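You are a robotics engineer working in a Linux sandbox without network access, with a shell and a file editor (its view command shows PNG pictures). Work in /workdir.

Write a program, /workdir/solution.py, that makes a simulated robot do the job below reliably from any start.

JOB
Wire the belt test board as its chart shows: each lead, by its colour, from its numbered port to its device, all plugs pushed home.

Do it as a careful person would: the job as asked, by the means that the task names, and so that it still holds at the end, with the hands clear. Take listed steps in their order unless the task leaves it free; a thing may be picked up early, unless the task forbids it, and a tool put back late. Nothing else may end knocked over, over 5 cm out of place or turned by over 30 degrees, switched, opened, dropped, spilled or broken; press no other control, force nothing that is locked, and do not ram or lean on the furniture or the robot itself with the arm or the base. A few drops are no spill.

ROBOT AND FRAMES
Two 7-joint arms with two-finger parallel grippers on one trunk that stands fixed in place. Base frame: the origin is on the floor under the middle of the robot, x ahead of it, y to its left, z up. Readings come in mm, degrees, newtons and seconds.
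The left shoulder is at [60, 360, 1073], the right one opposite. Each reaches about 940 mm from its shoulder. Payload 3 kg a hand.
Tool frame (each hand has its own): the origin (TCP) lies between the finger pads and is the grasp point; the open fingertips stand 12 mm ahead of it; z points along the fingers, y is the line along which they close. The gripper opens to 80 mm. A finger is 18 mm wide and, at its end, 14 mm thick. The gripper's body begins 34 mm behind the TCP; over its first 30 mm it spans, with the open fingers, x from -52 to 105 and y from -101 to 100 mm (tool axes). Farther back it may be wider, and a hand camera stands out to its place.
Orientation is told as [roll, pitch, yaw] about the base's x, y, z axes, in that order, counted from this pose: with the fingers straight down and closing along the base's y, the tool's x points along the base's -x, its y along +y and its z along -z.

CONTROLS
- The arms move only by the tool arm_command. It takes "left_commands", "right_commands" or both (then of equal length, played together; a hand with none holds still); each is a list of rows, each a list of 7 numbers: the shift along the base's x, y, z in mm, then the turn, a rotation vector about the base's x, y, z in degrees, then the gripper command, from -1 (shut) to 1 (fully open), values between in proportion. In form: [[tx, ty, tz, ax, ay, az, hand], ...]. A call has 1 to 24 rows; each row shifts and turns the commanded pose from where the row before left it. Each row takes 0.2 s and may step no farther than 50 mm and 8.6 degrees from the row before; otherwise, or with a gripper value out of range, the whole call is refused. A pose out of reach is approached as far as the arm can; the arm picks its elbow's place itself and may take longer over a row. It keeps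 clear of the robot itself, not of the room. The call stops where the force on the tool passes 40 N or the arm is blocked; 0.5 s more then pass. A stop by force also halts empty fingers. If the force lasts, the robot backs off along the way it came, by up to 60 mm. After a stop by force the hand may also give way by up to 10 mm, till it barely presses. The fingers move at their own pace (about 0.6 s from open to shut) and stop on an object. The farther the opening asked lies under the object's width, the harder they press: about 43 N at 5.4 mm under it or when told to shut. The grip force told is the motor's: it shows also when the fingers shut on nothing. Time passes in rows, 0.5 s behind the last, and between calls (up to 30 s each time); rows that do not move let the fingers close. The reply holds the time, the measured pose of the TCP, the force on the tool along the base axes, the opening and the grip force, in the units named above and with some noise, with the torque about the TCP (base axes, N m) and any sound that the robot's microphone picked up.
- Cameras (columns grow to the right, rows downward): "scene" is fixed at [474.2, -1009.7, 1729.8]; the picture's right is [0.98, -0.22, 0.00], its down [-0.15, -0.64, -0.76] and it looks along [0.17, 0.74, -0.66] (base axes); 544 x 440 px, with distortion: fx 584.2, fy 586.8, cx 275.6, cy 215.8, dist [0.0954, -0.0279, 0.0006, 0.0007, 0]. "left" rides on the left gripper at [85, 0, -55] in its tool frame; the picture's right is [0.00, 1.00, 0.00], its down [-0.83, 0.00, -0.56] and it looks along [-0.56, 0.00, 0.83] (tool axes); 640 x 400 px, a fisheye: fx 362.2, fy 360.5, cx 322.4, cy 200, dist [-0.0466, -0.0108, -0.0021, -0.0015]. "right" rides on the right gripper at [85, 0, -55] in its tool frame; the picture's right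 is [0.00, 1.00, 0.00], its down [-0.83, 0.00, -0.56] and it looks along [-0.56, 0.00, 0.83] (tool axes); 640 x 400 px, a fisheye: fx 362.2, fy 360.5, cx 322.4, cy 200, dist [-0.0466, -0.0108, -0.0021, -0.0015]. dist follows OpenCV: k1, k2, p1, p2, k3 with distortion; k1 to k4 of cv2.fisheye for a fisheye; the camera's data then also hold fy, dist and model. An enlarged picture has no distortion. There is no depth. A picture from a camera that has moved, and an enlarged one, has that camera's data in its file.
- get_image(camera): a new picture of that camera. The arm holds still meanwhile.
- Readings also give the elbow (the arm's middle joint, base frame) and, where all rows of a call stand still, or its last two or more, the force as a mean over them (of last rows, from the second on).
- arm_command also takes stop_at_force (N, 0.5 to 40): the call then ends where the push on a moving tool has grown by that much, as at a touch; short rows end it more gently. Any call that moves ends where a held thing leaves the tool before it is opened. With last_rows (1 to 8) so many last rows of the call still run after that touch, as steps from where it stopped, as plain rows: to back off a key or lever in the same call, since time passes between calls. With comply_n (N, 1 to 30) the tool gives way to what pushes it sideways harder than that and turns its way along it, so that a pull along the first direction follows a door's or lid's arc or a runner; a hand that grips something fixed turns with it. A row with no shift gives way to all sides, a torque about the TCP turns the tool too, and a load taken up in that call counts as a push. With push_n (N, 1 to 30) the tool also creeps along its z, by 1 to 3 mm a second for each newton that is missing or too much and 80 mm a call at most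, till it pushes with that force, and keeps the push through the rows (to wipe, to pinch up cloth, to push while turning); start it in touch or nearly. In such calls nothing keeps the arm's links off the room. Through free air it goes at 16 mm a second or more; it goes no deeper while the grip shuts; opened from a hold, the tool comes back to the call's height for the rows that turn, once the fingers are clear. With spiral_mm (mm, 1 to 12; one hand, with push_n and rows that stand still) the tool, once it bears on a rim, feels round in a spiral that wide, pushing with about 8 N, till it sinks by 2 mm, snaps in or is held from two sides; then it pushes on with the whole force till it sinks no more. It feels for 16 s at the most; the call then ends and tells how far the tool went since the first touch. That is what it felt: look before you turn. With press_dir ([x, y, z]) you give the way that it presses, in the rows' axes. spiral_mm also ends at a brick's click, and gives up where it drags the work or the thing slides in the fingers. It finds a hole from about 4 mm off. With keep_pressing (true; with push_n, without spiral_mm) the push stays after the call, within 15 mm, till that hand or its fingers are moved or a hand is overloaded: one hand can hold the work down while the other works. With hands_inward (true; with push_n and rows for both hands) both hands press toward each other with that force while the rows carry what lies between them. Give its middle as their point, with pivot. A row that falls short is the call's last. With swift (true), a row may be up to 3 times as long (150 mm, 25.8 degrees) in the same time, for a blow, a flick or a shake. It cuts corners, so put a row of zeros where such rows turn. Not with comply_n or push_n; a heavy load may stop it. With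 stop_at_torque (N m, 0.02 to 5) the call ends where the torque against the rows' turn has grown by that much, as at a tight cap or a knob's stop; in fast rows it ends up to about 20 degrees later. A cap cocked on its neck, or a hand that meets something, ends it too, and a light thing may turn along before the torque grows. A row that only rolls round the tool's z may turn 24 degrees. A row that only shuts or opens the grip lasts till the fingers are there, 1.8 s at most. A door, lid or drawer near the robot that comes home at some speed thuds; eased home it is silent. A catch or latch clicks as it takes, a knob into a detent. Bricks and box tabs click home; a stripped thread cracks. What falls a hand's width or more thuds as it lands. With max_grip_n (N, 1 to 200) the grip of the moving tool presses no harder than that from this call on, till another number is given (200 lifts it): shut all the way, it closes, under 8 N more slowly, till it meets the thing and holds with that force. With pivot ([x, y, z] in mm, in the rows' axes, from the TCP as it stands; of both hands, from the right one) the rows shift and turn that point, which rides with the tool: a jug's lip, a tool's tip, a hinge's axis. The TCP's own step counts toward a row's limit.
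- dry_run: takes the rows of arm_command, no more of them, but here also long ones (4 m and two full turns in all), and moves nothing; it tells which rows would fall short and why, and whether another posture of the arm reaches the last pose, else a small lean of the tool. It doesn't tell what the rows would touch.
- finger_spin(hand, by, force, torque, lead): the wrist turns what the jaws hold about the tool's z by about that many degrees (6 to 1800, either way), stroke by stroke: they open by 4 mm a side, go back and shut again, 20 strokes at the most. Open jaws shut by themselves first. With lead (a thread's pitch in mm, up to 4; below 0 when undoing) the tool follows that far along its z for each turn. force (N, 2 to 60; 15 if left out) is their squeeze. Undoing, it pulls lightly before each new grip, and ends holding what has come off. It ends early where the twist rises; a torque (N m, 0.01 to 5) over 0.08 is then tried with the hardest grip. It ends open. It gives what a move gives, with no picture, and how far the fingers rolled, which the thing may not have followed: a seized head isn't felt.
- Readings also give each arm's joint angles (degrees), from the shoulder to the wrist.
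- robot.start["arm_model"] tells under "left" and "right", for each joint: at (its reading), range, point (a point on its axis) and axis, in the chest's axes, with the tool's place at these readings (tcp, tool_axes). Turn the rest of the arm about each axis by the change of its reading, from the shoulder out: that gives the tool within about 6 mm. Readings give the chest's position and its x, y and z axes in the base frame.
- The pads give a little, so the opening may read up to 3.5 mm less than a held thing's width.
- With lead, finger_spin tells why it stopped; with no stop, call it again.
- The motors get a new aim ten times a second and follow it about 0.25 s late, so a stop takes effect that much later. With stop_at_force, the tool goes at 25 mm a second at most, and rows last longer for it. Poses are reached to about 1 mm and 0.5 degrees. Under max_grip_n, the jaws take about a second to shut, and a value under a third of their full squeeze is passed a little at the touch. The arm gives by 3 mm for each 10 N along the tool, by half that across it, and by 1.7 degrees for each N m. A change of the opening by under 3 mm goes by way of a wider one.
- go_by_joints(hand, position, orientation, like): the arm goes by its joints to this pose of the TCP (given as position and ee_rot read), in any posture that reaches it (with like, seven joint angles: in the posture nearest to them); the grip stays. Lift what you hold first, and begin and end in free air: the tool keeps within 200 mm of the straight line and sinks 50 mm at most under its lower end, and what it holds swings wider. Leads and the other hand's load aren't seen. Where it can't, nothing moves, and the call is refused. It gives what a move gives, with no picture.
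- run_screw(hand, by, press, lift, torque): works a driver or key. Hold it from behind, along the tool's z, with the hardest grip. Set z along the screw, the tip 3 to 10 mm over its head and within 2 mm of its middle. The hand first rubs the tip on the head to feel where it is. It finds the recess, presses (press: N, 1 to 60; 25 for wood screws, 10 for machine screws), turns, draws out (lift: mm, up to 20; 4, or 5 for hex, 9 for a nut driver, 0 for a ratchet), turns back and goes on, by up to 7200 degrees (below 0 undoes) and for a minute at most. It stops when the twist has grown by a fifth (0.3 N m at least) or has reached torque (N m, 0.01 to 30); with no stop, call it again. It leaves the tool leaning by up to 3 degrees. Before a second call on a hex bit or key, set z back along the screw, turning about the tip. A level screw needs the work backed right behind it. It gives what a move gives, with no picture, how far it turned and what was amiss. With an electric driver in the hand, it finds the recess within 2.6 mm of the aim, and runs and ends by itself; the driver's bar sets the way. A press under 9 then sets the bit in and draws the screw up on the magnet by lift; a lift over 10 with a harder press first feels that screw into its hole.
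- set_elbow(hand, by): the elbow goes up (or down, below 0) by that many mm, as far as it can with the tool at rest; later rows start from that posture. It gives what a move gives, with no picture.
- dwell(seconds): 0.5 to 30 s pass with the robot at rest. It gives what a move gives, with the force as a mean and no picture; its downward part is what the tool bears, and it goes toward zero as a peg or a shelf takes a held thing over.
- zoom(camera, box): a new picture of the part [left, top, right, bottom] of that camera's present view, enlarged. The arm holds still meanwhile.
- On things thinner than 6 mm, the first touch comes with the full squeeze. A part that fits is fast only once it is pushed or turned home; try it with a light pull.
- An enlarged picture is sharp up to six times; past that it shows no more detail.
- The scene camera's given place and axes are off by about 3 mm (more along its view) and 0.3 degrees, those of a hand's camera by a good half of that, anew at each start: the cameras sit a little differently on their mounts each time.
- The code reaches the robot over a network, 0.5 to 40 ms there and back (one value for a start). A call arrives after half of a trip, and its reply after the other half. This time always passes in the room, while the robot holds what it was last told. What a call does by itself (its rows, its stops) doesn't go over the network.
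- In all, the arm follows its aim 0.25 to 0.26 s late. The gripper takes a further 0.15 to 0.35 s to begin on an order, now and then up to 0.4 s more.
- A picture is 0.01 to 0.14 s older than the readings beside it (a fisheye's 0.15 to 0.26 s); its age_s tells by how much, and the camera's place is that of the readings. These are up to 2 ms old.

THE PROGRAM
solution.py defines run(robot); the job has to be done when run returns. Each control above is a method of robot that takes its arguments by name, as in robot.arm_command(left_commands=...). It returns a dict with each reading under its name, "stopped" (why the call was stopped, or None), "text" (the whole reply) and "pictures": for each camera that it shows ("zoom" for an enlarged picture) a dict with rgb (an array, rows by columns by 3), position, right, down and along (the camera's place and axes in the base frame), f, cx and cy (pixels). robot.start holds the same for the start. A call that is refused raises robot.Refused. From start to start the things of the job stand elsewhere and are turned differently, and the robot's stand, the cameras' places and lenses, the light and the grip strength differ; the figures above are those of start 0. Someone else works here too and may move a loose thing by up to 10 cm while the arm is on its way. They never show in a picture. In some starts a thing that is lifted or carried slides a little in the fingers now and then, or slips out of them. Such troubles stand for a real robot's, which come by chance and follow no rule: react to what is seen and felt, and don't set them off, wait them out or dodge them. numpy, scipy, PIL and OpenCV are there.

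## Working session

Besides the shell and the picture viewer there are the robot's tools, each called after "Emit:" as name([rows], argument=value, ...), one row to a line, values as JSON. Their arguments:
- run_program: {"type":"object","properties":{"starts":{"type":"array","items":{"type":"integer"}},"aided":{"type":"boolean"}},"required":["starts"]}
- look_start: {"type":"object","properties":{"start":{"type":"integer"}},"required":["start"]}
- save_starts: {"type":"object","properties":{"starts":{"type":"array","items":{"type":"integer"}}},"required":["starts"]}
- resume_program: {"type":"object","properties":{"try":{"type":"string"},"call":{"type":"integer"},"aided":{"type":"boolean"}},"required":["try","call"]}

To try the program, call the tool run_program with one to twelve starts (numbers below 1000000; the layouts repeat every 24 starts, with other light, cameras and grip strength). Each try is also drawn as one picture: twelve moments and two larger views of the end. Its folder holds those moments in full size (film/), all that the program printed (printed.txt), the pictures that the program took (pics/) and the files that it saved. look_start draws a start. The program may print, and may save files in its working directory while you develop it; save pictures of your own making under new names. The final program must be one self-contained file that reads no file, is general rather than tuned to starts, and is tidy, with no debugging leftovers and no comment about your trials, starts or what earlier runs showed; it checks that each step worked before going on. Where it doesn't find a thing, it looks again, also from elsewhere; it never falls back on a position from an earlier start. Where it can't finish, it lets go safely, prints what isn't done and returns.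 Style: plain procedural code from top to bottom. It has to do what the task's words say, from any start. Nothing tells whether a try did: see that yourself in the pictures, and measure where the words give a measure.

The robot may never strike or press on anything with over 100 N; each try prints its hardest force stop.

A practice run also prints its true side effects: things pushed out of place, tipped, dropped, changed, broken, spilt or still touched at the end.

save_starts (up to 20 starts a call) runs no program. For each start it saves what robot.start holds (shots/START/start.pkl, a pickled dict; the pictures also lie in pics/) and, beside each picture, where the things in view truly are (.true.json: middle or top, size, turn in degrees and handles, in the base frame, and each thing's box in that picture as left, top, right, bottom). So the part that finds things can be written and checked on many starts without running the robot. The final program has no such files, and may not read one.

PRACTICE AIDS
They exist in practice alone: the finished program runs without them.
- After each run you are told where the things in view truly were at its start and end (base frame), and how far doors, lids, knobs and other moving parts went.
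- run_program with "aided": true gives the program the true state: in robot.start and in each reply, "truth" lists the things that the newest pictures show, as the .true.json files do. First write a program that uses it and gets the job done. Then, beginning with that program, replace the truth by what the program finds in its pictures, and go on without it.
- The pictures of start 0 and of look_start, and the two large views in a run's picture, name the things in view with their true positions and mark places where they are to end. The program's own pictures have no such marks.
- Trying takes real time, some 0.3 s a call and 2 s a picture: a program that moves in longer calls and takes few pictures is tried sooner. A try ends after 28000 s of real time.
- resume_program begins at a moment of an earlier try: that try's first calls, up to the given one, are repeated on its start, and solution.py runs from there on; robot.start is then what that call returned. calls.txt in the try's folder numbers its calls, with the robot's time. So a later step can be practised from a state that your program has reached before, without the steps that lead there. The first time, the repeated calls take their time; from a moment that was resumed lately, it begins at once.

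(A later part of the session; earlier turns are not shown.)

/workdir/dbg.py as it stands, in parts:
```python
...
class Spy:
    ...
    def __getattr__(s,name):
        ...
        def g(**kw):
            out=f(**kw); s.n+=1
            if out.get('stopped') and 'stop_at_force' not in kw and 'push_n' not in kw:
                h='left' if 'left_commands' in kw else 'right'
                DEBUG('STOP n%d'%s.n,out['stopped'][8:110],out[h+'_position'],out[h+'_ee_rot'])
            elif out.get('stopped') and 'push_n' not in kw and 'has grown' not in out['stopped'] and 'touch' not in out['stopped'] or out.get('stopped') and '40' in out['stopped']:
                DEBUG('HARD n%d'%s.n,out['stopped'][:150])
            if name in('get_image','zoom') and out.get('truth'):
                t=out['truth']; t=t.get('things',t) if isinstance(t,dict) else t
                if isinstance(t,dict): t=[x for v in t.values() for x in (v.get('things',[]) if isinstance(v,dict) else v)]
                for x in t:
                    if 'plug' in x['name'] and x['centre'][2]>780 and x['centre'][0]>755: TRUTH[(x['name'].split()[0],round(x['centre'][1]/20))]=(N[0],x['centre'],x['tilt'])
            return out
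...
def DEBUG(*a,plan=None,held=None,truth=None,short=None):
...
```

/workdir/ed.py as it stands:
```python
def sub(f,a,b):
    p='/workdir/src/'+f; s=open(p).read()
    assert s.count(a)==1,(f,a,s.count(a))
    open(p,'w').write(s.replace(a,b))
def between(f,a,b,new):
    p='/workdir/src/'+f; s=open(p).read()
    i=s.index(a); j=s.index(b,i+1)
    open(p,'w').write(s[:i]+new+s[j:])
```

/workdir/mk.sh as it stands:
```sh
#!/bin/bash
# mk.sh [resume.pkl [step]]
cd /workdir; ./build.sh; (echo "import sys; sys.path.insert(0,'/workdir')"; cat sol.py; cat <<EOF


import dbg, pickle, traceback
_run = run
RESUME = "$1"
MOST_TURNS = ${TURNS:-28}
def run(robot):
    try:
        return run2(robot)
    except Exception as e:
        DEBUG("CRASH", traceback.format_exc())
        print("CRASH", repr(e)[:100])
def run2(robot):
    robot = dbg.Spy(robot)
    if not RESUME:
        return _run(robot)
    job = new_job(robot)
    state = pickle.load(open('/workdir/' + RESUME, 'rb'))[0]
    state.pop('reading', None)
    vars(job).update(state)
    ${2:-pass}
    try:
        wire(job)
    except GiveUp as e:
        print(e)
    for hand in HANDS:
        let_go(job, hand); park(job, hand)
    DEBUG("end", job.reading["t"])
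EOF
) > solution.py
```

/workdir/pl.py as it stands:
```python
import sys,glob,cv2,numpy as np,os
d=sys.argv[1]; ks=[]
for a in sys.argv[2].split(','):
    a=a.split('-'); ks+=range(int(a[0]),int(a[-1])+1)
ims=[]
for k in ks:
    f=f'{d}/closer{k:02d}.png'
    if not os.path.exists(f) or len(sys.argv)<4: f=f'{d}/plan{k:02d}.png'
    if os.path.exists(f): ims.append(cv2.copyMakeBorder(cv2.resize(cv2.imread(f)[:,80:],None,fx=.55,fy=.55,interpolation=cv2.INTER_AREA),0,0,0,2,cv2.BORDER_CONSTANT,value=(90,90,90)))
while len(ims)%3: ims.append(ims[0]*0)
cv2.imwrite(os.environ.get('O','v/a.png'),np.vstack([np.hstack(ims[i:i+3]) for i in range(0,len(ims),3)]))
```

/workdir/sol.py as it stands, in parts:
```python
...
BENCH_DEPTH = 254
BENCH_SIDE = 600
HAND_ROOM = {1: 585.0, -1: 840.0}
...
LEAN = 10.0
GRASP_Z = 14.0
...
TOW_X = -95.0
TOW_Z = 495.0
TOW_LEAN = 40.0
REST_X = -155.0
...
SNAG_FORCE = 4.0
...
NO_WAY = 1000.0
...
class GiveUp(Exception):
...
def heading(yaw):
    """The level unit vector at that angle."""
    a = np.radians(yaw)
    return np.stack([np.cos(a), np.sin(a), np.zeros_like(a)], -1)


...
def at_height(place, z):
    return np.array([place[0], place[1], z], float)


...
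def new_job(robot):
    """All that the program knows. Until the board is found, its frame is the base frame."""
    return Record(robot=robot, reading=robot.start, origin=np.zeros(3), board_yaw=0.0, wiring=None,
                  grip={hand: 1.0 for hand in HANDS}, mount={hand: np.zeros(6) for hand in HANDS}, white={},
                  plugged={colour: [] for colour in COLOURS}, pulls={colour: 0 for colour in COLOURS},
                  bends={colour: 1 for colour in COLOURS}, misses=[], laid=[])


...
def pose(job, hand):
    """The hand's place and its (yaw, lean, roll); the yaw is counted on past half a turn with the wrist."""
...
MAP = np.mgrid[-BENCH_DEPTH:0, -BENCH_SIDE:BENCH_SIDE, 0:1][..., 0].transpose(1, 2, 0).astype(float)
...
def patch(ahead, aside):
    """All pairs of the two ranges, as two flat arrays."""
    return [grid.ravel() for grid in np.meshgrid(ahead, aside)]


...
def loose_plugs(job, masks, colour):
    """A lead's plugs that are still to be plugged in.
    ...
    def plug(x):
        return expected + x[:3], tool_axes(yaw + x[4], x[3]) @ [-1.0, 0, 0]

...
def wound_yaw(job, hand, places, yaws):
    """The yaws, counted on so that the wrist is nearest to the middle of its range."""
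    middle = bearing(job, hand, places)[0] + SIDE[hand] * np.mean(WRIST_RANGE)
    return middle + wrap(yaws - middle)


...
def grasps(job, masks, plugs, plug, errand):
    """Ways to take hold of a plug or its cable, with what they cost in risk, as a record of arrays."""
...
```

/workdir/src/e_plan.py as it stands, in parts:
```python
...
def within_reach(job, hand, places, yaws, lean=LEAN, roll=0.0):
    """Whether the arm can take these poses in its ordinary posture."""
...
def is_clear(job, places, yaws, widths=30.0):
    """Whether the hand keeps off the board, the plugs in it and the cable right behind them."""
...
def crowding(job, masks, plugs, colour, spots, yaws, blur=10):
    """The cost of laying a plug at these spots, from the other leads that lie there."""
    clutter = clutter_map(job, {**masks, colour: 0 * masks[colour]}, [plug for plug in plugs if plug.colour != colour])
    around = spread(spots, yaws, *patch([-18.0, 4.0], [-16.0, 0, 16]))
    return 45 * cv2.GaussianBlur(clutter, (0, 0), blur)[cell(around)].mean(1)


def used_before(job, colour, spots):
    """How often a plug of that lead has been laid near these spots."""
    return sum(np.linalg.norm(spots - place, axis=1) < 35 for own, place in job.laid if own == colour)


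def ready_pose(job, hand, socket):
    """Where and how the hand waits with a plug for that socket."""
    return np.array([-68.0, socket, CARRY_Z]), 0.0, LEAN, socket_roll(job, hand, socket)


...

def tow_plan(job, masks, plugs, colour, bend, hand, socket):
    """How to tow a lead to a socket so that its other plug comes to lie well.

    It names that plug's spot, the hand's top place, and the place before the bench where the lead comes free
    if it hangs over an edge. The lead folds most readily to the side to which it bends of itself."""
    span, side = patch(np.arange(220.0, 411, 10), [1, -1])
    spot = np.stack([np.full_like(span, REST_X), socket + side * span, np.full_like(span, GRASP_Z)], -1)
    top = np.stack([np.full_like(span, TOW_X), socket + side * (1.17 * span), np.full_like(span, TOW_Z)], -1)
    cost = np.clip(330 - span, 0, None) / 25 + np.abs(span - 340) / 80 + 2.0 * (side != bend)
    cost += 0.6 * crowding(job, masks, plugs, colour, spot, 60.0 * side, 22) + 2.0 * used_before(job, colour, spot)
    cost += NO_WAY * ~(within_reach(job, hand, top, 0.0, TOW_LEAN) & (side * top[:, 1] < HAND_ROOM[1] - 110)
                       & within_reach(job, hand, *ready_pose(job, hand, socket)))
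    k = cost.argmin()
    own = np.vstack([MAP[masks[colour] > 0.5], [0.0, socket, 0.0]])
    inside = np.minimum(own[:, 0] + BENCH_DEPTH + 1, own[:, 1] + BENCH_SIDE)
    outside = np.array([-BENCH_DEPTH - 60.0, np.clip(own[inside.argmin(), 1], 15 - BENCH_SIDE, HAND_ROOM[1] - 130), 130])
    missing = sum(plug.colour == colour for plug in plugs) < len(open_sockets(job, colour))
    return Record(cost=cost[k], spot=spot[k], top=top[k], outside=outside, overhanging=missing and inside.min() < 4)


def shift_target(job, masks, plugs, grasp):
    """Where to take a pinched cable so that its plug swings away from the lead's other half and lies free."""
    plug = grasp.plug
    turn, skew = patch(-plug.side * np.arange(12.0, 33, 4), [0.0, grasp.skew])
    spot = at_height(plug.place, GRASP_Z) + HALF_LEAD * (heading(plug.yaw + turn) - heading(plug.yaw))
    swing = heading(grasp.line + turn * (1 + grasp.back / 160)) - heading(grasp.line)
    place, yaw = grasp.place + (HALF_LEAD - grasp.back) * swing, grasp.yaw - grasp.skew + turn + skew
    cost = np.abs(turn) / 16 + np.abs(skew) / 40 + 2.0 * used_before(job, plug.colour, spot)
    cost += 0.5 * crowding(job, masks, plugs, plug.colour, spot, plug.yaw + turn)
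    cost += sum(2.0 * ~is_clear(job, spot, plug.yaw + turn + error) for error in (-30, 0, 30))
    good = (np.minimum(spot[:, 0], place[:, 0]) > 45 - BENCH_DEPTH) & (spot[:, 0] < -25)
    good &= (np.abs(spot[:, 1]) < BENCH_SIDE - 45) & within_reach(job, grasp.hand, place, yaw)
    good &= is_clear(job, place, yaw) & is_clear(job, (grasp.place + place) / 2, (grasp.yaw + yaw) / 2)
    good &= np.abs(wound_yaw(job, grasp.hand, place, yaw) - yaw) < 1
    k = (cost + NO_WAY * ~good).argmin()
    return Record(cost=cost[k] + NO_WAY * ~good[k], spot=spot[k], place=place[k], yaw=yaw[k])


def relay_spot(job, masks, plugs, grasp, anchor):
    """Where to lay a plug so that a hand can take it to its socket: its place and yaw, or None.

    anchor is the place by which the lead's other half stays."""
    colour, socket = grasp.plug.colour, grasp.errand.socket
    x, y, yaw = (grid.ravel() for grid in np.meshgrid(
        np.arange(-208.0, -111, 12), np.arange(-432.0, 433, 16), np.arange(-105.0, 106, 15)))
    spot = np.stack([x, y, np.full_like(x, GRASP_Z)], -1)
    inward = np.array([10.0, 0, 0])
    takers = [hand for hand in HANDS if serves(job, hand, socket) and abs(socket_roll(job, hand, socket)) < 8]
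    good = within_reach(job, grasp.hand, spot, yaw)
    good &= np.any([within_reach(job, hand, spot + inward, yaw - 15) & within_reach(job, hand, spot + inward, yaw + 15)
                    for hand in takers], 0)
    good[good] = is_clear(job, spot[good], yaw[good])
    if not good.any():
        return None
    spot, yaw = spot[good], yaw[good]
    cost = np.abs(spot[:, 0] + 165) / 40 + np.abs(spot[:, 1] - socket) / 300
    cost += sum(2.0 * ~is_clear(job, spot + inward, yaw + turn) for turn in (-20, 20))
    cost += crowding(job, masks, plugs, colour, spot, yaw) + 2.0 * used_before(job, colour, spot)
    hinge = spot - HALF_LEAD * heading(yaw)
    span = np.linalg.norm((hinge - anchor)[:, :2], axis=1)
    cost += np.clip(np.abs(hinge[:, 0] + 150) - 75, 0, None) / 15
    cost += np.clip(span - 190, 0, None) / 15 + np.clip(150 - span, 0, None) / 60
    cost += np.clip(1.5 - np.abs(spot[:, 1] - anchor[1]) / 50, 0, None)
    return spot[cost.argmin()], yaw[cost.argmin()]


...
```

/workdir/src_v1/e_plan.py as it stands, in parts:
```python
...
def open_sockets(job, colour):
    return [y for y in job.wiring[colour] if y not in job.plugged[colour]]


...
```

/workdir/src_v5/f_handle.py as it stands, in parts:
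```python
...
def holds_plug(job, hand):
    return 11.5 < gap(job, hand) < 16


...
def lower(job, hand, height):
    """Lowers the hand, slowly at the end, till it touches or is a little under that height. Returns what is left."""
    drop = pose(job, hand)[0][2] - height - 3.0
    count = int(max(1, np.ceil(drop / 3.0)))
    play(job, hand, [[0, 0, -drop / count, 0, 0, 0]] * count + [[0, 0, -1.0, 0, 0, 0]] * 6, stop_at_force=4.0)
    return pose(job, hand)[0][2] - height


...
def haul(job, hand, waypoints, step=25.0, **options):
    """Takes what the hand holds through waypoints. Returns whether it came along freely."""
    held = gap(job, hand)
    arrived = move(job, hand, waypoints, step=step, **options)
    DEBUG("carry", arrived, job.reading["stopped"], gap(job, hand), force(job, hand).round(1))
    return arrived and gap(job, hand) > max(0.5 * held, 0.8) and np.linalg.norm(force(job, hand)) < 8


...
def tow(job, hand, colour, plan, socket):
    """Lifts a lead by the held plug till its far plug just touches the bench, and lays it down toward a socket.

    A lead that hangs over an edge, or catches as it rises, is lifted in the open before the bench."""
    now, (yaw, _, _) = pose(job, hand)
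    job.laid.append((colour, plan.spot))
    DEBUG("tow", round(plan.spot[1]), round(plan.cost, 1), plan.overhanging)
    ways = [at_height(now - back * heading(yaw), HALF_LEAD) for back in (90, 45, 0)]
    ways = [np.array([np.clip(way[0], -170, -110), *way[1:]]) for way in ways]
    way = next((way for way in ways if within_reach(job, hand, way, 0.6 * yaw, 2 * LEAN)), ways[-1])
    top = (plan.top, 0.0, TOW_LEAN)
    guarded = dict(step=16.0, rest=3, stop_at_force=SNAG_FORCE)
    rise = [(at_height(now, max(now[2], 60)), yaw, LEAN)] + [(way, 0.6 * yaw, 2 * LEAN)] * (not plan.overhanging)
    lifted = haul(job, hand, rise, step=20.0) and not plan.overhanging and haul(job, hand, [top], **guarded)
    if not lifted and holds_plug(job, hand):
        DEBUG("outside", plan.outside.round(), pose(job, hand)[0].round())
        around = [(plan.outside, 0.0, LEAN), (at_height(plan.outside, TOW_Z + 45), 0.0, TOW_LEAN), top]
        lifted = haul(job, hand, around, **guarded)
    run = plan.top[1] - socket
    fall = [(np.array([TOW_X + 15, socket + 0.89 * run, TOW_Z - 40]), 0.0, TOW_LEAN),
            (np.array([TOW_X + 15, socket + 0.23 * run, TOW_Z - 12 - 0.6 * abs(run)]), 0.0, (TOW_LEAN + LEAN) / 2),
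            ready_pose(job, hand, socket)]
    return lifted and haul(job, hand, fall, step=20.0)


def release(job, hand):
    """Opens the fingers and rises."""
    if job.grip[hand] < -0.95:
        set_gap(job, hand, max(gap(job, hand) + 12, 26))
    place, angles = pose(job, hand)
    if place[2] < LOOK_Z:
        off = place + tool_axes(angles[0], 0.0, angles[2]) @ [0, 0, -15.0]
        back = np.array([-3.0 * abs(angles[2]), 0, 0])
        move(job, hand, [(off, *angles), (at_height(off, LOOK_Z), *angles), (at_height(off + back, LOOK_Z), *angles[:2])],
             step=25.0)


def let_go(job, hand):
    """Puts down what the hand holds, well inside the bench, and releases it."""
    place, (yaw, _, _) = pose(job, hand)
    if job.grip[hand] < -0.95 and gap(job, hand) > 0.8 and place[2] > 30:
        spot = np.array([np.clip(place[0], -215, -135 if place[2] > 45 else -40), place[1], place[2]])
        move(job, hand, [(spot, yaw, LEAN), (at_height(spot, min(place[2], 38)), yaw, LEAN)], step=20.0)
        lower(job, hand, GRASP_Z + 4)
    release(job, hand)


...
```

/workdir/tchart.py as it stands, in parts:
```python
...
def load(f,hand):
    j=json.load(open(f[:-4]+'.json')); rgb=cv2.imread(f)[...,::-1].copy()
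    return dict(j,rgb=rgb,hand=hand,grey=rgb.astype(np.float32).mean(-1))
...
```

View /workdir/v/a.png

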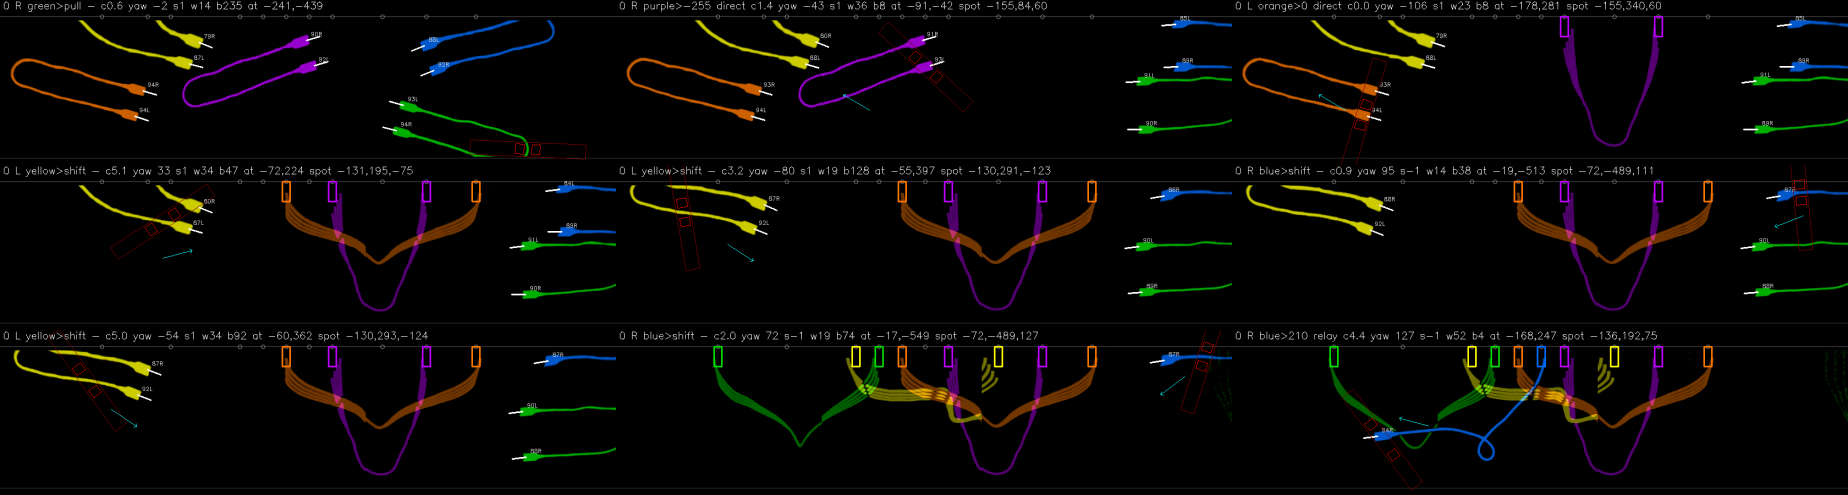

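```bash
cd /workdir && python3 - <<'EOF'
from ed import *
sub('e_plan.py','''    cost += crowding(job, masks, plugs, colour, spot, yaw) + 2.0 * used_before(job, colour, spot)
    hinge''','''    cost += np.max([crowding(job, masks, plugs, colour, spot - slid * heading(yaw), yaw) for slid in (0, 12, 24)], 0)
    cost += 2.0 * used_before(job, colour, spot)
    hinge''')
between('e_plan.py','''def tow_plan''','''def shift_target''','''def tow_plan(job, masks, plugs, colour, bend, hand, socket):
    """How to tow a lead to a socket so that its other plug comes to lie well.

    It names that plug's spot, the hand's top place, and the place before the bench where the lead comes free
    if it hangs over an edge. The lead folds most readily to the side to which it bends of itself."""
    own = np.vstack([MAP[masks[colour] > 0.5], [0.0, socket, 0.0]])
    inside = np.minimum(own[:, 0] + BENCH_DEPTH + 1, own[:, 1] + BENCH_SIDE)
    outside = [-BENCH_DEPTH - 60.0, np.clip(own[inside.argmin(), 1], 15 - BENCH_SIDE, HAND_ROOM[1] - 130), 130.0]
    missing = sum(plug.colour == colour for plug in plugs) < len(open_sockets(job, colour))
    may_snag = own[:, 1].min() < 4 - BENCH_SIDE

    span, side = patch(np.arange(220.0, 411, 10), [1, -1])
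    spot = np.array([REST_X, socket, GRASP_Z]) + np.outer(side * span, [0, 1, 0])
    top = np.array([TOW_X - 12 * may_snag, socket, TOW_Z]) + np.outer(side * span, [0, 1.17, 0])
    cost = np.clip(330 - span, 0, None) / 25 + np.abs(span - 340) / 80 + 2.0 * (side != bend)
    cost += 0.6 * crowding(job, masks, plugs, colour, spot, 60.0 * side, 22) + 2.0 * used_before(job, colour, spot)
    cost += NO_WAY * ~(within_reach(job, hand, top, 0.0, TOW_LEAN) & (side * top[:, 1] < HAND_ROOM[1] - 110)
                       & within_reach(job, hand, *ready_pose(job, hand, socket)))
    k = cost.argmin()
    return Record(cost=cost[k], spot=spot[k], top=top[k], outside=np.array(outside), may_snag=may_snag,
                  overhanging=missing and inside.min() < 4)


''')
between('f_handle.py','''    top = (plan.top, 0.0, TOW_LEAN)
''','''def release''','''    top = (plan.top, 0.0, TOW_LEAN)
    rise = [(at_height(now, max(now[2], 60)), yaw, LEAN)] + [(way, 0.6 * yaw, 2 * LEAN)] * (not plan.overhanging)
    lifted = (haul(job, hand, rise, step=20.0) and not plan.overhanging
              and haul(job, hand, [top], step=16.0, rest=4, **({"stop_at_force": SNAG_FORCE} if plan.may_snag else {})))
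    if not lifted and holds_plug(job, hand):
        DEBUG("outside", plan.outside.round(), pose(job, hand)[0].round())
        around = [(plan.outside, 0.0, LEAN), (at_height(plan.outside, TOW_Z + 45), 0.0, TOW_LEAN)]
        lifted = (haul(job, hand, around, step=16.0, stop_at_force=SNAG_FORCE)
                  and haul(job, hand, [top], step=12.0, rest=6))
    x, run = plan.top[0] + 15, plan.top[1] - socket
    fall = [(np.array([x, socket + 0.89 * run, TOW_Z - 40]), 0.0, TOW_LEAN),
            (np.array([x, socket + 0.23 * run, TOW_Z - 12 - 0.6 * abs(run)]), 0.0, (TOW_LEAN + LEAN) / 2),
            ready_pose(job, hand, socket)]
    return lifted and haul(job, hand, fall, step=20.0)


''')
sub('f_handle.py','lower(job, hand, GRASP_Z + 4)','lower(job, hand, GRASP_Z + 6)')
EOF
./build.sh; python3 t9.py 025_start35/plan{19,23} 025_start26/plan{12,13} 025_start36/plan15; grep -n "HARD\|STOP" runs/025_*/log.txt | cut -c1-200
```

```text
start35/plan19 -51 g R green>335 relay c0.0 yaw -80 s1 w23 b8 at -162,-315 spot -160,272,75 1.2s
start35/plan23 -51 b R blue>210 relay c0.0 yaw -82 s1 w23 b8 at -152,-418 spot -160,272,75 0.6s
start26/plan12 -49 y L yellow>-175 relay c0.0 yaw 64 s-1 w23 b8 at -166,393 spot -172,192,90 1.9s
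start26/plan13 -49 y L yellow>-175 relay c3.8 yaw -96 s1 w23 b8 at -160,-132 spot -172,192,90 2.0s
start36/plan15 1 b R blue>210 relay c0.4 yaw -49 s1 w28 b8 at -130,-356 spot -184,144,75 1.4s
runs/025_start24/log.txt:6:HARD n48 stopped in row 11 (right hand): the force on the tool changed by as much as was asked; the commanded pose now lies on the row's line, as far along as 
runs/025_start24/log.txt:13:HARD n69 stopped in row 11 (right hand): the force on the tool changed by as much as was asked; the commanded pose now lies on the row's line, as far along as 
runs/025_start24/log.txt:20:HARD n90 stopped in row 12 (right hand): the force on the tool changed by as much as was asked; the commanded pose now lies on the row's line, as far along as 
runs/025_start24/log.txt:32:HARD n122 stopped in row 11 (right hand): the force on the tool changed by as much as was asked; the commanded pose now lies on the row's line, as far along as 
runs/025_start24/log.txt:42:HARD n149 stopped in row 12 (left hand): the force on the tool changed by as much as was asked; the commanded pose now lies on the row's line, as far along as t
runs/025_start24/log.txt:54:HARD n180 stopped in row 11 (left hand): the force on the tool changed by as much as was asked; the commanded pose now lies on the row's line, as far along as t
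runs/025_start24/log.txt:61:STOP n188 in row 1 (left hand): the force on the tool passed its limit at 40 N (the readings are from after the  [624.6, -176.2, 753.7] [0.1, -10.0, -75.4]
runs/025_start24/log.txt:65:HARD n203 stopped in row 12 (right hand): the force on the tool changed by as much as was asked; the commanded pose now lies on the row's line, as far along as 
runs/025_start24/log.txt:75:HARD n233 stopped in row 11 (left hand): the force on the tool changed by as much as was asked; the commanded pose now lies on the row's line, as far along as t
runs/025_start24/log.txt:88:HARD n266 stopped in row 12 (left hand): the force on the tool changed by as much as was asked; the commanded pose now lies on the row's line, as far along as t
runs/025_start24/log.txt:98:HARD n289 stopped in row 12 (right hand): the force on the tool changed by as much as was asked; the commanded pose now lies on the row's line, as far along as 
runs/025_start24/log.txt:108:HARD n318 stopped in row 11 (right hand): the force on the tool changed by as much as was asked; the commanded pose now lies on the row's line, as far along as 
runs/025_start24/log.txt:121:HARD n350 stopped in row 12 (right hand): the force on the tool changed by as much as was asked; the commanded pose now lies on the row's line, as far along as 
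runs/025_start24/log.txt:131:HARD n374 stopped in row 12 (left hand): the force on the tool changed by as much as was asked; the commanded pose now lies on the row's line, as far along as t
runs/025_start24/log.txt:141:HARD n400 stopped in row 11 (right hand): the force on the tool changed by as much as was asked; the commanded pose now lies on the row's line, as far along as 
runs/025_start24/log.txt:147:HARD n417 stopped in row 12 (right hand): the force on the tool changed by as much as was asked; the commanded pose now lies on the row's line, as far along as 
runs/025_start24/log.txt:155:HARD n438 stopped in row 12 (right hand): the force on the tool changed by as much as was asked; the commanded pose now lies on the row's line, as far along as 
runs/025_start24/log.txt:163:HARD n459 stopped in row 12 (right hand): the force on the tool changed by as much as was asked; the commanded pose now lies on the row's line, as far along as 
runs/025_start24/log.txt:175:HARD n489 stopped in row 12 (right hand): the force on the tool changed by as much as was asked; the commanded pose now lies on the row's line, as far along as 
runs/025_start24/log.txt:182:HARD n496 stopped in row 11 (right hand): the force on the tool changed by as much as was asked; the commanded pose now lies on the row's line, as far along as 
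runs/025_start24/log.txt:186:HARD n511 stopped in row 12 (left hand): the force on the tool changed by as much as was asked; the commanded pose now lies on the row's line, as far along as t
runs/025_start25/log.txt:6:HARD n48 stopped in row 12 (right hand): the force on the tool changed by as much as was asked; the commanded pose now lies on the row's line, as far along as 
runs/025_start25/log.txt:13:HARD n69 stopped in row 12 (right hand): the force on the tool changed by as much as was asked; the commanded pose now lies on the row's line, as far along as 
runs/025_start25/log.txt:20:HARD n92 stopped in row 10 (right hand): the force on the tool changed by as much as was asked; the commanded pose now lies on the row's line, as far along as 
runs/025_start25/log.txt:32:HARD n122 stopped in row 12 (right hand): the force on the tool changed by as much as was asked; the commanded pose now lies on the row's line, as far along as 
runs/025_start25/log.txt:42:HARD n151 stopped in row 12 (right hand): the force on the tool changed by as much as was asked; the commanded pose now lies on the row's line, as far along as 
runs/025_start25/log.txt:54:HARD n182 stopped in row 12 (right hand): the force on the tool changed by as much as was asked; the commanded pose now lies on the row's line, as far along as 
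runs/025_start25/log.txt:64:HARD n209 stopped in row 12 (left hand): the force on the tool changed by as much as was asked; the commanded pose now lies on the row's line, as far along as t
runs/025_start25/log.txt:76:HARD n238 stopped in row 11 (left hand): the force on the tool changed by as much as was asked; the commanded pose now lies on the row's line, as far along as t
runs/025_start25/log.txt:86:HARD n262 stopped in row 12 (right hand): the force on the tool changed by as much as was asked; the commanded pose now lies on the row's line, as far along as 
runs/025_start25/log.txt:96:HARD n289 stopped in row 12 (right hand): the force on the tool changed by as much as was asked; the commanded pose now lies on the row's line, as far along as 
runs/025_start25/log.txt:104:HARD n312 stopped in row 12 (right hand): the force on the tool changed by as much as was asked; the commanded pose now lies on the row's line, as far along as 
runs/025_start25/log.txt:119:HARD n350 stopped in row 11 (right hand): the force on the tool changed by as much as was asked; the commanded pose now lies on the row's line, as far along as 
runs/025_start25/log.txt:129:HARD n373 stopped in row 11 (left hand): the force on the tool changed by as much as was asked; the commanded pose now lies on the row's line, as far along as t
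runs/025_start25/log.txt:139:HARD n400 stopped in row 12 (right hand): the force on the tool changed by as much as was asked; the commanded pose now lies on the row's line, as far along as 
runs/025_start25/log.txt:152:HARD n431 stopped in row 10 (right hand): the force on the tool changed by as much as was asked; the commanded pose now lies on the row's line, as far along as 
runs/025_start25/log.txt:162:HARD n454 stopped in row 11 (left hand): the force on the tool changed by as much as was asked; the commanded pose now lies on the row's line, as far along as t
runs/025_start26/log.txt:6:HARD n44 stopped in row 12 (right hand): the force on the tool changed by as much as was asked; the commanded pose now lies on the row's line, as far along as 
runs/025_start26/log.txt:13:HARD n63 stopped in row 11 (right hand): the force on the tool changed by as much as was asked; the commanded pose now lies on the row's line, as far along as 
runs/025_start26/log.txt:17:STOP n69 in row 1 (right hand): the force on the tool passed its limit at 40 N (the readings are from after the [639.6, -714.0, 753.8] [0.0, -10.0, 5.8]
runs/025_start26/log.txt:21:HARD n83 stopped in row 10 (right hand): the force on the tool changed by as much as was asked; the commanded pose now lies on the row's line, as far along as 
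runs/025_start26/log.txt:33:HARD n112 stopped in row 11 (right hand): the force on the tool changed by as much as was asked; the commanded pose now lies on the row's line, as far along as 
runs/025_start26/log.txt:43:HARD n140 stopped in row 10 (left hand): the force on the tool changed by as much as was asked; the commanded pose now lies on the row's line, as far along as t
runs/025_start26/log.txt:69:HARD n212 stopped in row 11 (right hand): the force on the tool changed by as much as was asked; the commanded pose now lies on the row's line, as far along as 
runs/025_start26/log.txt:79:HARD n236 stopped in row 10 (left hand): the force on the tool changed by as much as was asked; the commanded pose now lies on the row's line, as far along as t
runs/025_start26/log.txt:87:HARD n256 stopped in row 11 (left hand): the force on the tool changed by as much as was asked; the commanded pose now lies on the row's line, as far along as t
runs/025_start26/log.txt:92:STOP n262 in row 1 (left hand): the force on the tool passed its limit at 40 N (the readings are from after the  [650.8, 166.7, 753.6] [0.0, -10.1, -53.7]
runs/025_start26/log.txt:96:HARD n279 stopped in row 11 (left hand): the force on the tool changed by as much as was asked; the commanded pose now lies on the row's line, as far along as t
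runs/025_start26/log.txt:108:HARD n308 stopped in row 10 (left hand): the force on the tool changed by as much as was asked; the commanded pose now lies on the row's line, as far along as t
runs/025_start26/log.txt:115:HARD n315 stopped in row 11 (left hand): the force on the tool changed by as much as was asked; the commanded pose now lies on the row's line, as far along as t
runs/025_start26/log.txt:139:HARD n390 stopped in row 11 (left hand): the force on the tool changed by as much as was asked; the commanded pose now lies on the row's line, as far along as t
runs/025_start26/log.txt:149:HARD n414 stopped in row 12 (right hand): the force on the tool changed by as much as was asked; the commanded pose now lies on the row's line, as far along as 
runs/025_start26/log.txt:159:HARD n440 stopped in row 11 (right hand): the force on the tool changed by as much as was asked; the commanded pose now lies on the row's line, as far along as 
runs/025_start26/log.txt:171:HARD n469 stopped in row 11 (right hand): the force on the tool changed by as much as was asked; the commanded pose now lies on the row's line, as far along as 
runs/025_start26/log.txt:181:HARD n490 stopped in row 11 (left hand): the force on the tool changed by as much as was asked; the commanded pose now lies on the row's line, as far along as t
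runs/025_start26/log.txt:191:HARD n514 stopped in row 11 (right hand): the force on the tool changed by as much as was asked; the commanded pose now lies on the row's line, as far along as 
runs/025_start26/log.txt:204:HARD n544 stopped in row 11 (right hand): the force on the tool changed by as much as was asked; the commanded pose now lies on the row's line, as far along as 
runs/025_start26/log.txt:211:STOP n552 in row 1 (right hand): the force on the tool passed its limit at 40 N (the readings are from after the [626.0, 223.9, 753.5] [0.0, -9.7, 75.1]
runs/025_start26/log.txt:215:HARD n569 stopped in row 11 (left hand): the force on the tool changed by as much as was asked; the commanded pose now lies on the row's line, as far along as t
runs/025_start26/log.txt:228:HARD n596 stopped in row 11 (left hand): the force on the tool changed by as much as was asked; the commanded pose now lies on the row's line, as far along as t
runs/025_start29/log.txt:6:HARD n45 stopped in row 12 (right hand): the force on the tool changed by as much as was asked; the commanded pose now lies on the row's line, as far along as 
runs/025_start29/log.txt:13:HARD n67 stopped in row 12 (right hand): the force on the tool changed by as much as was asked; the commanded pose now lies on the row's line, as far along as 
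runs/025_start29/log.txt:31:HARD n117 stopped in row 12 (left hand): the force on the tool changed by as much as was asked; the commanded pose now lies on the row's line, as far along as t
runs/025_start29/log.txt:41:HARD n145 stopped in row 9 (left hand): the force on the tool changed by as much as was asked; the commanded pose now lies on the row's line, as far along as th
runs/025_start29/log.txt:66:HARD n216 stopped in row 12 (left hand): the force on the tool changed by as much as was asked; the commanded pose now lies on the row's line, as far along as t
runs/025_start29/log.txt:76:HARD n239 stopped in row 11 (right hand): the force on the tool changed by as much as was asked; the commanded pose now lies on the row's line, as far along as 
runs/025_start29/log.txt:86:HARD n267 stopped in row 12 (left hand): the force on the tool changed by as much as was asked; the commanded pose now lies on the row's line, as far along as t
runs/025_start29/log.txt:111:HARD n336 stopped in row 12 (left hand): the force on the tool changed by as much as was asked; the commanded pose now lies on the row's line, as far along as t
runs/025_start29/log.txt:130:HARD n387 stopped in row 12 (right hand): the force on the tool changed by as much as was asked; the commanded pose now lies on the row's line, as far along as 
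runs/025_start29/log.txt:142:HARD n415 stopped in row 12 (right hand): the force on the tool changed by as much as was asked; the commanded pose now lies on the row's line, as far along as 
runs/025_start29/log.txt:152:HARD n439 stopped in row 12 (left hand): the force on the tool changed by as much as was asked; the commanded pose now lies on the row's line, as far along as t
runs/025_start29/log.txt:162:HARD n466 stopped in row 12 (right hand): the force on the tool changed by as much as was asked; the commanded pose now lies on the row's line, as far along as 
runs/025_start29/log.txt:175:HARD n497 stopped in row 12 (right hand): the force on the tool changed by as much as was asked; the commanded pose now lies on the row's line, as far along as 
runs/025_start29/log.txt:185:HARD n519 stopped in row 11 (left hand): the force on the tool changed by as much as was asked; the commanded pose now lies on the row's line, as far along as t
runs/025_start30/log.txt:12:HARD n68 stopped in row 11 (right hand): the force on the tool changed by as much as was asked; the commanded pose now lies on the row's line, as far along as 
runs/025_start30/log.txt:16:HARD n73 stopped in row 10 (right hand): the force on the tool changed by as much as was asked; the commanded pose now lies on the row's line, as far along as 
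runs/025_start30/log.txt:20:HARD n91 stopped in row 10 (right hand): the force on the tool changed by as much as was asked; the commanded pose now lies on the row's line, as far along as 
< truncated lines 83-146 >
...'s line, as far along as 
runs/025_start36/log.txt:21:HARD n87 stopped in row 12 (right hand): the force on the tool changed by as much as was asked; the commanded pose now lies on the row's line, as far along as 
runs/025_start36/log.txt:33:HARD n117 stopped in row 11 (right hand): the force on the tool changed by as much as was asked; the commanded pose now lies on the row's line, as far along as 
runs/025_start36/log.txt:43:HARD n143 stopped in row 12 (left hand): the force on the tool changed by as much as was asked; the commanded pose now lies on the row's line, as far along as t
runs/025_start36/log.txt:55:HARD n174 stopped in row 12 (left hand): the force on the tool changed by as much as was asked; the commanded pose now lies on the row's line, as far along as t
runs/025_start36/log.txt:62:HARD n181 stopped in row 11 (left hand): the force on the tool changed by as much as was asked; the commanded pose now lies on the row's line, as far along as t
runs/025_start36/log.txt:66:HARD n196 stopped in row 11 (right hand): the force on the tool changed by as much as was asked; the commanded pose now lies on the row's line, as far along as 
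runs/025_start36/log.txt:76:HARD n226 stopped in row 12 (right hand): the force on the tool changed by as much as was asked; the commanded pose now lies on the row's line, as far along as 
runs/025_start36/log.txt:100:HARD n295 stopped in row 11 (left hand): the force on the tool changed by as much as was asked; the commanded pose now lies on the row's line, as far along as t
runs/025_start36/log.txt:110:HARD n321 stopped in row 12 (right hand): the force on the tool changed by as much as was asked; the commanded pose now lies on the row's line, as far along as 
runs/025_start36/log.txt:135:HARD n389 stopped in row 11 (right hand): the force on the tool changed by as much as was asked; the commanded pose now lies on the row's line, as far along as 
runs/025_start36/log.txt:145:HARD n410 stopped in row 12 (left hand): the force on the tool changed by as much as was asked; the commanded pose now lies on the row's line, as far along as t
runs/025_start36/log.txt:163:HARD n462 stopped in row 11 (left hand): the force on the tool changed by as much as was asked; the commanded pose now lies on the row's line, as far along as t
runs/025_start36/log.txt:167:STOP n465 in row 13 (left hand): the held thing left the tool; the commanded pose is now the measured one [632.2, 146.7, 965.5] [-0.5, -19.9, 24.2]
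runs/025_start38/log.txt:12:HARD n108 stopped in row 12 (right hand): the force on the tool changed by as much as was asked; the commanded pose now lies on the row's line, as far along as 
runs/025_start38/log.txt:49:HARD n216 stopped in row 10 (right hand): the force on the tool changed by as much as was asked; the commanded pose now lies on the row's line, as far along as 
runs/025_start38/log.txt:59:HARD n246 stopped in row 12 (left hand): the force on the tool changed by as much as was asked; the commanded pose now lies on the row's line, as far along as t
runs/025_start38/log.txt:84:HARD n314 stopped in row 12 (left hand): the force on the tool changed by as much as was asked; the commanded pose now lies on the row's line, as far along as t
runs/025_start38/log.txt:94:HARD n335 stopped in row 12 (right hand): the force on the tool changed by as much as was asked; the commanded pose now lies on the row's line, as far along as 
runs/025_start38/log.txt:104:HARD n365 stopped in row 12 (left hand): the force on the tool changed by as much as was asked; the commanded pose now lies on the row's line, as far along as t
runs/025_start38/log.txt:116:HARD n396 stopped in row 11 (left hand): the force on the tool changed by as much as was asked; the commanded pose now lies on the row's line, as far along as t
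runs/025_start38/log.txt:126:HARD n419 stopped in row 12 (right hand): the force on the tool changed by as much as was asked; the commanded pose now lies on the row's line, as far along as 
runs/025_start38/log.txt:136:HARD n448 stopped in row 12 (right hand): the force on the tool changed by as much as was asked; the commanded pose now lies on the row's line, as far along as 
runs/025_start38/log.txt:148:HARD n477 stopped in row 12 (right hand): the force on the tool changed by as much as was asked; the commanded pose now lies on the row's line, as far along as 
runs/025_start38/log.txt:158:HARD n500 stopped in row 12 (left hand): the force on the tool changed by as much as was asked; the commanded pose now lies on the row's line, as far along as t
runs/025_start38/log.txt:168:HARD n528 stopped in row 12 (right hand): the force on the tool changed by as much as was asked; the commanded pose now lies on the row's line, as far along as 
runs/025_start38/log.txt:182:HARD n563 stopped in row 12 (right hand): the force on the tool changed by as much as was asked; the commanded pose now lies on the row's line, as far along as 
runs/025_start38/log.txt:192:HARD n588 stopped in row 12 (left hand): the force on the tool changed by as much as was asked; the commanded pose now lies on the row's line, as far along as t
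runs/025_start39/log.txt:12:HARD n66 stopped in row 12 (right hand): the force on the tool passed its limit at 40 N (the readings are from after the stop); the commanded pose is now the m
runs/025_start39/log.txt:19:HARD n89 stopped in row 12 (right hand): the force on the tool changed by as much as was asked; the commanded pose now lies on the row's line, as far along as 
runs/025_start39/log.txt:44:HARD n159 stopped in row 12 (right hand): the force on the tool changed by as much as was asked; the commanded pose now lies on the row's line, as far along as 
runs/025_start39/log.txt:54:HARD n183 stopped in row 12 (left hand): the force on the tool changed by as much as was asked; the commanded pose now lies on the row's line, as far along as t
runs/025_start39/log.txt:66:HARD n215 stopped in row 12 (left hand): the force on the tool changed by as much as was asked; the commanded pose now lies on the row's line, as far along as t
runs/025_start39/log.txt:76:HARD n240 stopped in row 12 (right hand): the force on the tool changed by as much as was asked; the commanded pose now lies on the row's line, as far along as 
runs/025_start39/log.txt:86:HARD n268 stopped in row 12 (left hand): the force on the tool changed by as much as was asked; the commanded pose now lies on the row's line, as far along as t
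runs/025_start39/log.txt:94:HARD n289 stopped in row 12 (left hand): the force on the tool changed by as much as was asked; the commanded pose now lies on the row's line, as far along as t
runs/025_start39/log.txt:102:HARD n308 stopped in row 11 (left hand): the force on the tool changed by as much as was asked; the commanded pose now lies on the row's line, as far along as t
runs/025_start39/log.txt:123:HARD n364 stopped in row 12 (right hand): the force on the tool changed by as much as was asked; the commanded pose now lies on the row's line, as far along as 
runs/025_start39/log.txt:133:HARD n391 stopped in row 12 (right hand): the force on the tool changed by as much as was asked; the commanded pose now lies on the row's line, as far along as 
runs/025_start39/log.txt:157:HARD n459 stopped in row 12 (left hand): the force on the tool changed by as much as was asked; the commanded pose now lies on the row's line, as far along as t
runs/025_start39/log.txt:170:HARD n495 stopped in row 11 (right hand): the force on the tool changed by as much as was asked; the commanded pose now lies on the row's line, as far along as 
runs/025_start39/log.txt:178:HARD n516 stopped in row 11 (right hand): the force on the tool changed by as much as was asked; the commanded pose now lies on the row's line, as far along as 
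runs/025_start39/log.txt:190:HARD n548 stopped in row 12 (right hand): the force on the tool changed by as much as was asked; the commanded pose now lies on the row's line, as far along as 
runs/025_start39/log.txt:197:HARD n555 stopped in row 11 (right hand): the force on the tool changed by as much as was asked; the commanded pose now lies on the row's line, as far along as 
runs/025_start39/log.txt:201:HARD n573 stopped in row 11 (left hand): the force on the tool changed by as much as was asked; the commanded pose now lies on the row's line, as far along as t
runs/025_start40/log.txt:6:HARD n46 stopped in row 11 (right hand): the force on the tool changed by as much as was asked; the commanded pose now lies on the row's line, as far along as 
runs/025_start40/log.txt:13:HARD n66 stopped in row 9 (right hand): the force on the tool changed by as much as was asked; the commanded pose now lies on the row's line, as far along as t
runs/025_start40/log.txt:20:HARD n86 stopped in row 12 (right hand): the force on the tool changed by as much as was asked; the commanded pose now lies on the row's line, as far along as 
runs/025_start40/log.txt:32:HARD n114 stopped in row 12 (right hand): the force on the tool changed by as much as was asked; the commanded pose now lies on the row's line, as far along as 
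runs/025_start40/log.txt:42:HARD n144 stopped in row 12 (right hand): the force on the tool changed by as much as was asked; the commanded pose now lies on the row's line, as far along as 
runs/025_start40/log.txt:54:HARD n175 stopped in row 12 (right hand): the force on the tool changed by as much as was asked; the commanded pose now lies on the row's line, as far along as 
runs/025_start40/log.txt:64:HARD n205 stopped in row 12 (left hand): the force on the tool changed by as much as was asked; the commanded pose now lies on the row's line, as far along as t
runs/025_start40/log.txt:89:HARD n275 stopped in row 11 (left hand): the force on the tool changed by as much as was asked; the commanded pose now lies on the row's line, as far along as t
runs/025_start40/log.txt:99:HARD n299 stopped in row 11 (right hand): the force on the tool changed by as much as was asked; the commanded pose now lies on the row's line, as far along as 
runs/025_start40/log.txt:109:HARD n326 stopped in row 11 (right hand): the force on the tool changed by as much as was asked; the commanded pose now lies on the row's line, as far along as 
runs/025_start40/log.txt:115:HARD n346 stopped in row 11 (right hand): the force on the tool changed by as much as was asked; the commanded pose now lies on the row's line, as far along as 
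runs/025_start40/log.txt:123:HARD n364 stopped in row 12 (right hand): the force on the tool changed by as much as was asked; the commanded pose now lies on the row's line, as far along as 
runs/025_start40/log.txt:135:HARD n393 stopped in row 11 (right hand): the force on the tool changed by as much as was asked; the commanded pose now lies on the row's line, as far along as 
runs/025_start40/log.txt:145:HARD n417 stopped in row 11 (left hand): the force on the tool changed by as much as was asked; the commanded pose now lies on the row's line, as far along as t
runs/025_start40/log.txt:155:HARD n440 stopped in row 12 (right hand): the force on the tool changed by as much as was asked; the commanded pose now lies on the row's line, as far along as 
runs/025_start40/log.txt:167:HARD n469 stopped in row 10 (right hand): the force on the tool changed by as much as was asked; the commanded pose now lies on the row's line, as far along as 
runs/025_start40/log.txt:177:HARD n490 stopped in row 12 (left hand): the force on the tool changed by as much as was asked; the commanded pose now lies on the row's line, as far along as t
runs/025_start42/log.txt:6:HARD n48 stopped in row 11 (right hand): the force on the tool changed by as much as was asked; the commanded pose now lies on the row's line, as far along as 
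runs/025_start42/log.txt:13:HARD n69 stopped in row 11 (right hand): the force on the tool changed by as much as was asked; the commanded pose now lies on the row's line, as far along as 
runs/025_start42/log.txt:20:HARD n89 stopped in row 12 (left hand): the force on the tool changed by as much as was asked; the commanded pose now lies on the row's line, as far along as t
runs/025_start42/log.txt:32:HARD n118 stopped in row 9 (left hand): the force on the tool changed by as much as was asked; the commanded pose now lies on the row's line, as far along as th
runs/025_start42/log.txt:42:HARD n140 stopped in row 12 (right hand): the force on the tool changed by as much as was asked; the commanded pose now lies on the row's line, as far along as 
runs/025_start42/log.txt:52:HARD n168 stopped in row 12 (left hand): the force on the tool changed by as much as was asked; the commanded pose now lies on the row's line, as far along as t
runs/025_start42/log.txt:65:HARD n198 stopped in row 8 (left hand): the force on the tool changed by as much as was asked; the commanded pose now lies on the row's line, as far along as th
runs/025_start42/log.txt:72:HARD n206 stopped in row 10 (left hand): the force on the tool changed by as much as was asked; the commanded pose now lies on the row's line, as far along as t
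runs/025_start42/log.txt:76:HARD n221 stopped in row 11 (right hand): the force on the tool changed by as much as was asked; the commanded pose now lies on the row's line, as far along as 
runs/025_start42/log.txt:86:HARD n250 stopped in row 12 (left hand): the force on the tool changed by as much as was asked; the commanded pose now lies on the row's line, as far along as t
runs/025_start42/log.txt:125:HARD n357 stopped in row 12 (left hand): the force on the tool changed by as much as was asked; the commanded pose now lies on the row's line, as far along as t
runs/025_start42/log.txt:135:HARD n384 stopped in row 11 (right hand): the force on the tool changed by as much as was asked; the commanded pose now lies on the row's line, as far along as 
runs/025_start42/log.txt:147:HARD n414 stopped in row 11 (right hand): the force on the tool changed by as much as was asked; the commanded pose now lies on the row's line, as far along as 
runs/025_start42/log.txt:154:HARD n421 stopped in row 11 (right hand): the force on the tool changed by as much as was asked; the commanded pose now lies on the row's line, as far along as 
runs/025_start42/log.txt:158:HARD n435 stopped in row 11 (left hand): the force on the tool changed by as much as was asked; the commanded pose now lies on the row's line, as far along as t
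runs/025_start42/log.txt:168:HARD n463 stopped in row 11 (right hand): the force on the tool changed by as much as was asked; the commanded pose now lies on the row's line, as far along as 
runs/025_start42/log.txt:182:HARD n489 stopped in row 10 (left hand): the force on the tool changed by as much as was asked; the commanded pose now lies on the row's line, as far along as t
runs/025_start42/log.txt:192:HARD n515 stopped in row 11 (left hand): the force on the tool changed by as much as was asked; the commanded pose now lies on the row's line, as far along as t
```

```bash
cd /workdir && python3 - <<'EOF'
s=open('dbg.py').read()
s=s.replace("""elif out.get('stopped') and 'push_n' not in kw and 'has grown' not in out['stopped'] and 'touch' not in out['stopped'] or out.get('stopped') and '40' in out['stopped']:
                DEBUG('HARD n%d'%s.n,out['stopped'][:150])""","""elif out.get('stopped') and ('push_n' not in kw and 'as was asked' not in out['stopped'] or '40 N' in out['stopped']):
                DEBUG('HARD n%d'%s.n,out['stopped'][8:80])""")
s=s.replace("out['stopped'][8:110],","out['stopped'][8:80],")
open('dbg.py','w').write(s)
EOF
cat > t10.py <<'EOF'
import sys,pickle,numpy as np,cv2,time
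sys.path.insert(0,'/workdir'); import sol as S, dbg
from types import SimpleNamespace as R
S.DEBUG=lambda *a,**k: None
st,m=pickle.load(open('runs/'+sys.argv[1]+'.pkl','rb')); job=S.new_job(R(start=None)); vars(job).update(st)
masks={c:v.astype('f')/255 for c,v in m.items()}
plugs=[p for c in S.COLOURS for p in S.loose_plugs(job,masks,c)]
p=[p for p in plugs if p.colour==sys.argv[2]][0]
print(p.place,p.yaw)
e=R(kind='wire',socket=S.open_sockets(job,p.colour)[0])
w=S.grasps(job,masks,plugs,p,e)
for h in S.HANDS:
    y=S.wound_yaw(job,h,w.place,w.yaw); ok=S.within_reach(job,h,w.place,y)
    for sk in np.unique(w.skew):
        k=w.skew==sk; j=np.argmin(np.where(k,w.cost,1e9)); print(h,sk,round(w.cost[j],1),ok[j],round(y[j]),round(w.width[j]))
EOF
python3 t10.py 025_start35/plan24 blue; python3 t10.py 025_start26/plan13 yellow;  python3 pl.py runs/025_start26 11-16
```

```text
[-163.04169947  255.93338607    0.        ] 97.0
left -43 33.7 True 54 47
left -30 15.9 True 67 37
left -15 15.5 True 82 29
left 0 7.0 False 97 23
left 15 5.3 False 112 29
left 30 2.3 False -233 37
left 43 3.0 False -220 47
right -43 33.7 True 54 47
right -30 15.9 True 67 37
right -15 15.5 True 82 29
right 0 7.0 True 97 23
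right 15 5.3 True 112 29
right 30 2.3 False 127 37
right 43 3.0 False 140 47
[-161.32369124 -140.90979264    0.        ] -96.5
left -43 1019.8 False -140 47
left -30 12.8 True -126 37
left -15 7.4 True -112 29
left 0 3.5 True -96 23
left 15 9.5 True -82 35
left 30 13.6 True -66 37
left 43 16.0 True -54 47
right -43 1019.8 False 221 47
right -30 12.8 False 234 37
right -15 7.4 False -112 29
right 0 3.5 False -96 23
right 15 9.5 True -82 35
right 30 13.6 True -66 37
right 43 16.0 True -54 47
```

View /workdir/v/a.png

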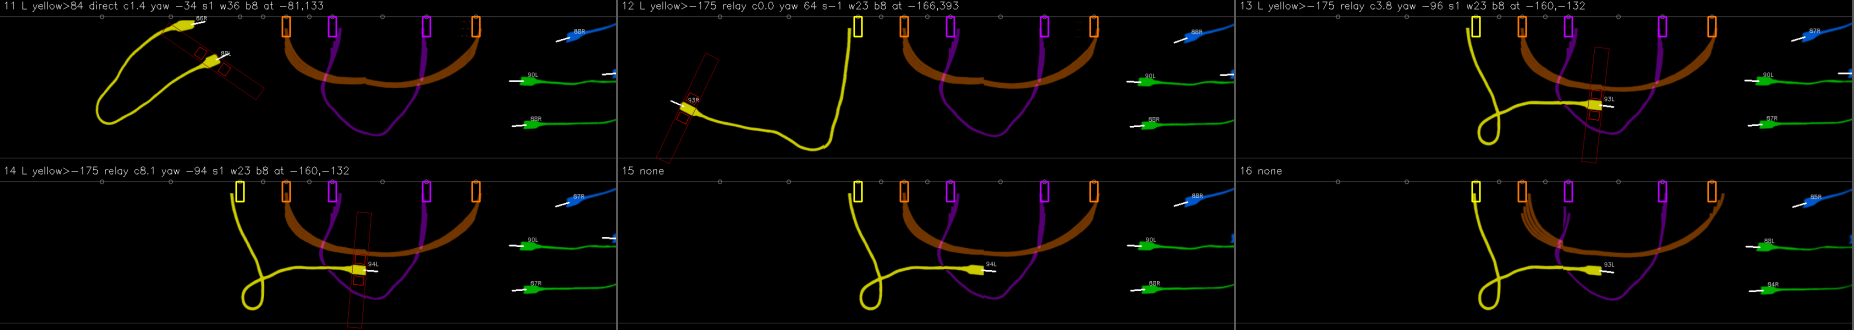

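```bash
cd /workdir && python3 - <<'EOF'
from ed import *
sub('e_plan.py','patch([-18.0, 4.0], [-16.0, 0, 16])','patch([-18.0, 4.0], [-20.0, 0, 20])')
sub('e_plan.py','''    good = within_reach(job, grasp.hand, spot, yaw)
    good &= np.any([within_reach(job, hand, spot + inward, yaw - 15) & within_reach(job, hand, spot + inward, yaw + 15)
                    for hand in takers], 0)
    good[good] = is_clear(job, spot[good], yaw[good])
''','''
    def takeable(error):
        return np.any([np.all([within_reach(job, hand, spot + inward, yaw + turn) for turn in (-error, error)], 0)
                       for hand in takers], 0)

    good = within_reach(job, grasp.hand, spot, yaw) & takeable(15)
    good[good] = is_clear(job, spot[good], yaw[good])
''')
sub('e_plan.py','''    cost = np.abs(spot[:, 0] + 165) / 40 + np.abs(spot[:, 1] - socket) / 300
''','''    cost = np.abs(spot[:, 0] + 165) / 40 + np.abs(spot[:, 1] - socket) / 300 + 1.0 * ~takeable(25)
''')
EOF
./build.sh; python3 t9.py 025_start35/plan{08,16,19,23} 025_start26/plan12 025_start36/plan{06,15}; TURNS=45 ./mk.sh
```

```text
start35/plan08 -51 o L orange>-345 relay c0.0 yaw 80 s-1 w23 b8 at -159,345 spot -160,144,75 2.0s
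start35/plan16 -51 y L yellow>-175 relay c0.0 yaw 73 s-1 w23 b8 at -139,422 spot -160,192,90 1.2s
start35/plan19 -51 g R green>335 relay c0.0 yaw -80 s1 w23 b8 at -162,-315 spot -160,272,75 0.6s
start35/plan23 -51 b R blue>210 relay c0.0 yaw -82 s1 w23 b8 at -152,-418 spot -172,272,75 0.4s
start26/plan12 -49 y L yellow>-175 relay c0.0 yaw 64 s-1 w23 b8 at -166,393 spot -172,192,90 1.3s
start36/plan06 1 o L orange>-345 relay c0.0 yaw 82 s-1 w23 b8 at -173,351 spot -160,144,75 1.8s
start36/plan15 1 b R blue>210 relay c0.4 yaw -49 s1 w28 b8 at -130,-356 spot -184,144,75 1.0s
```

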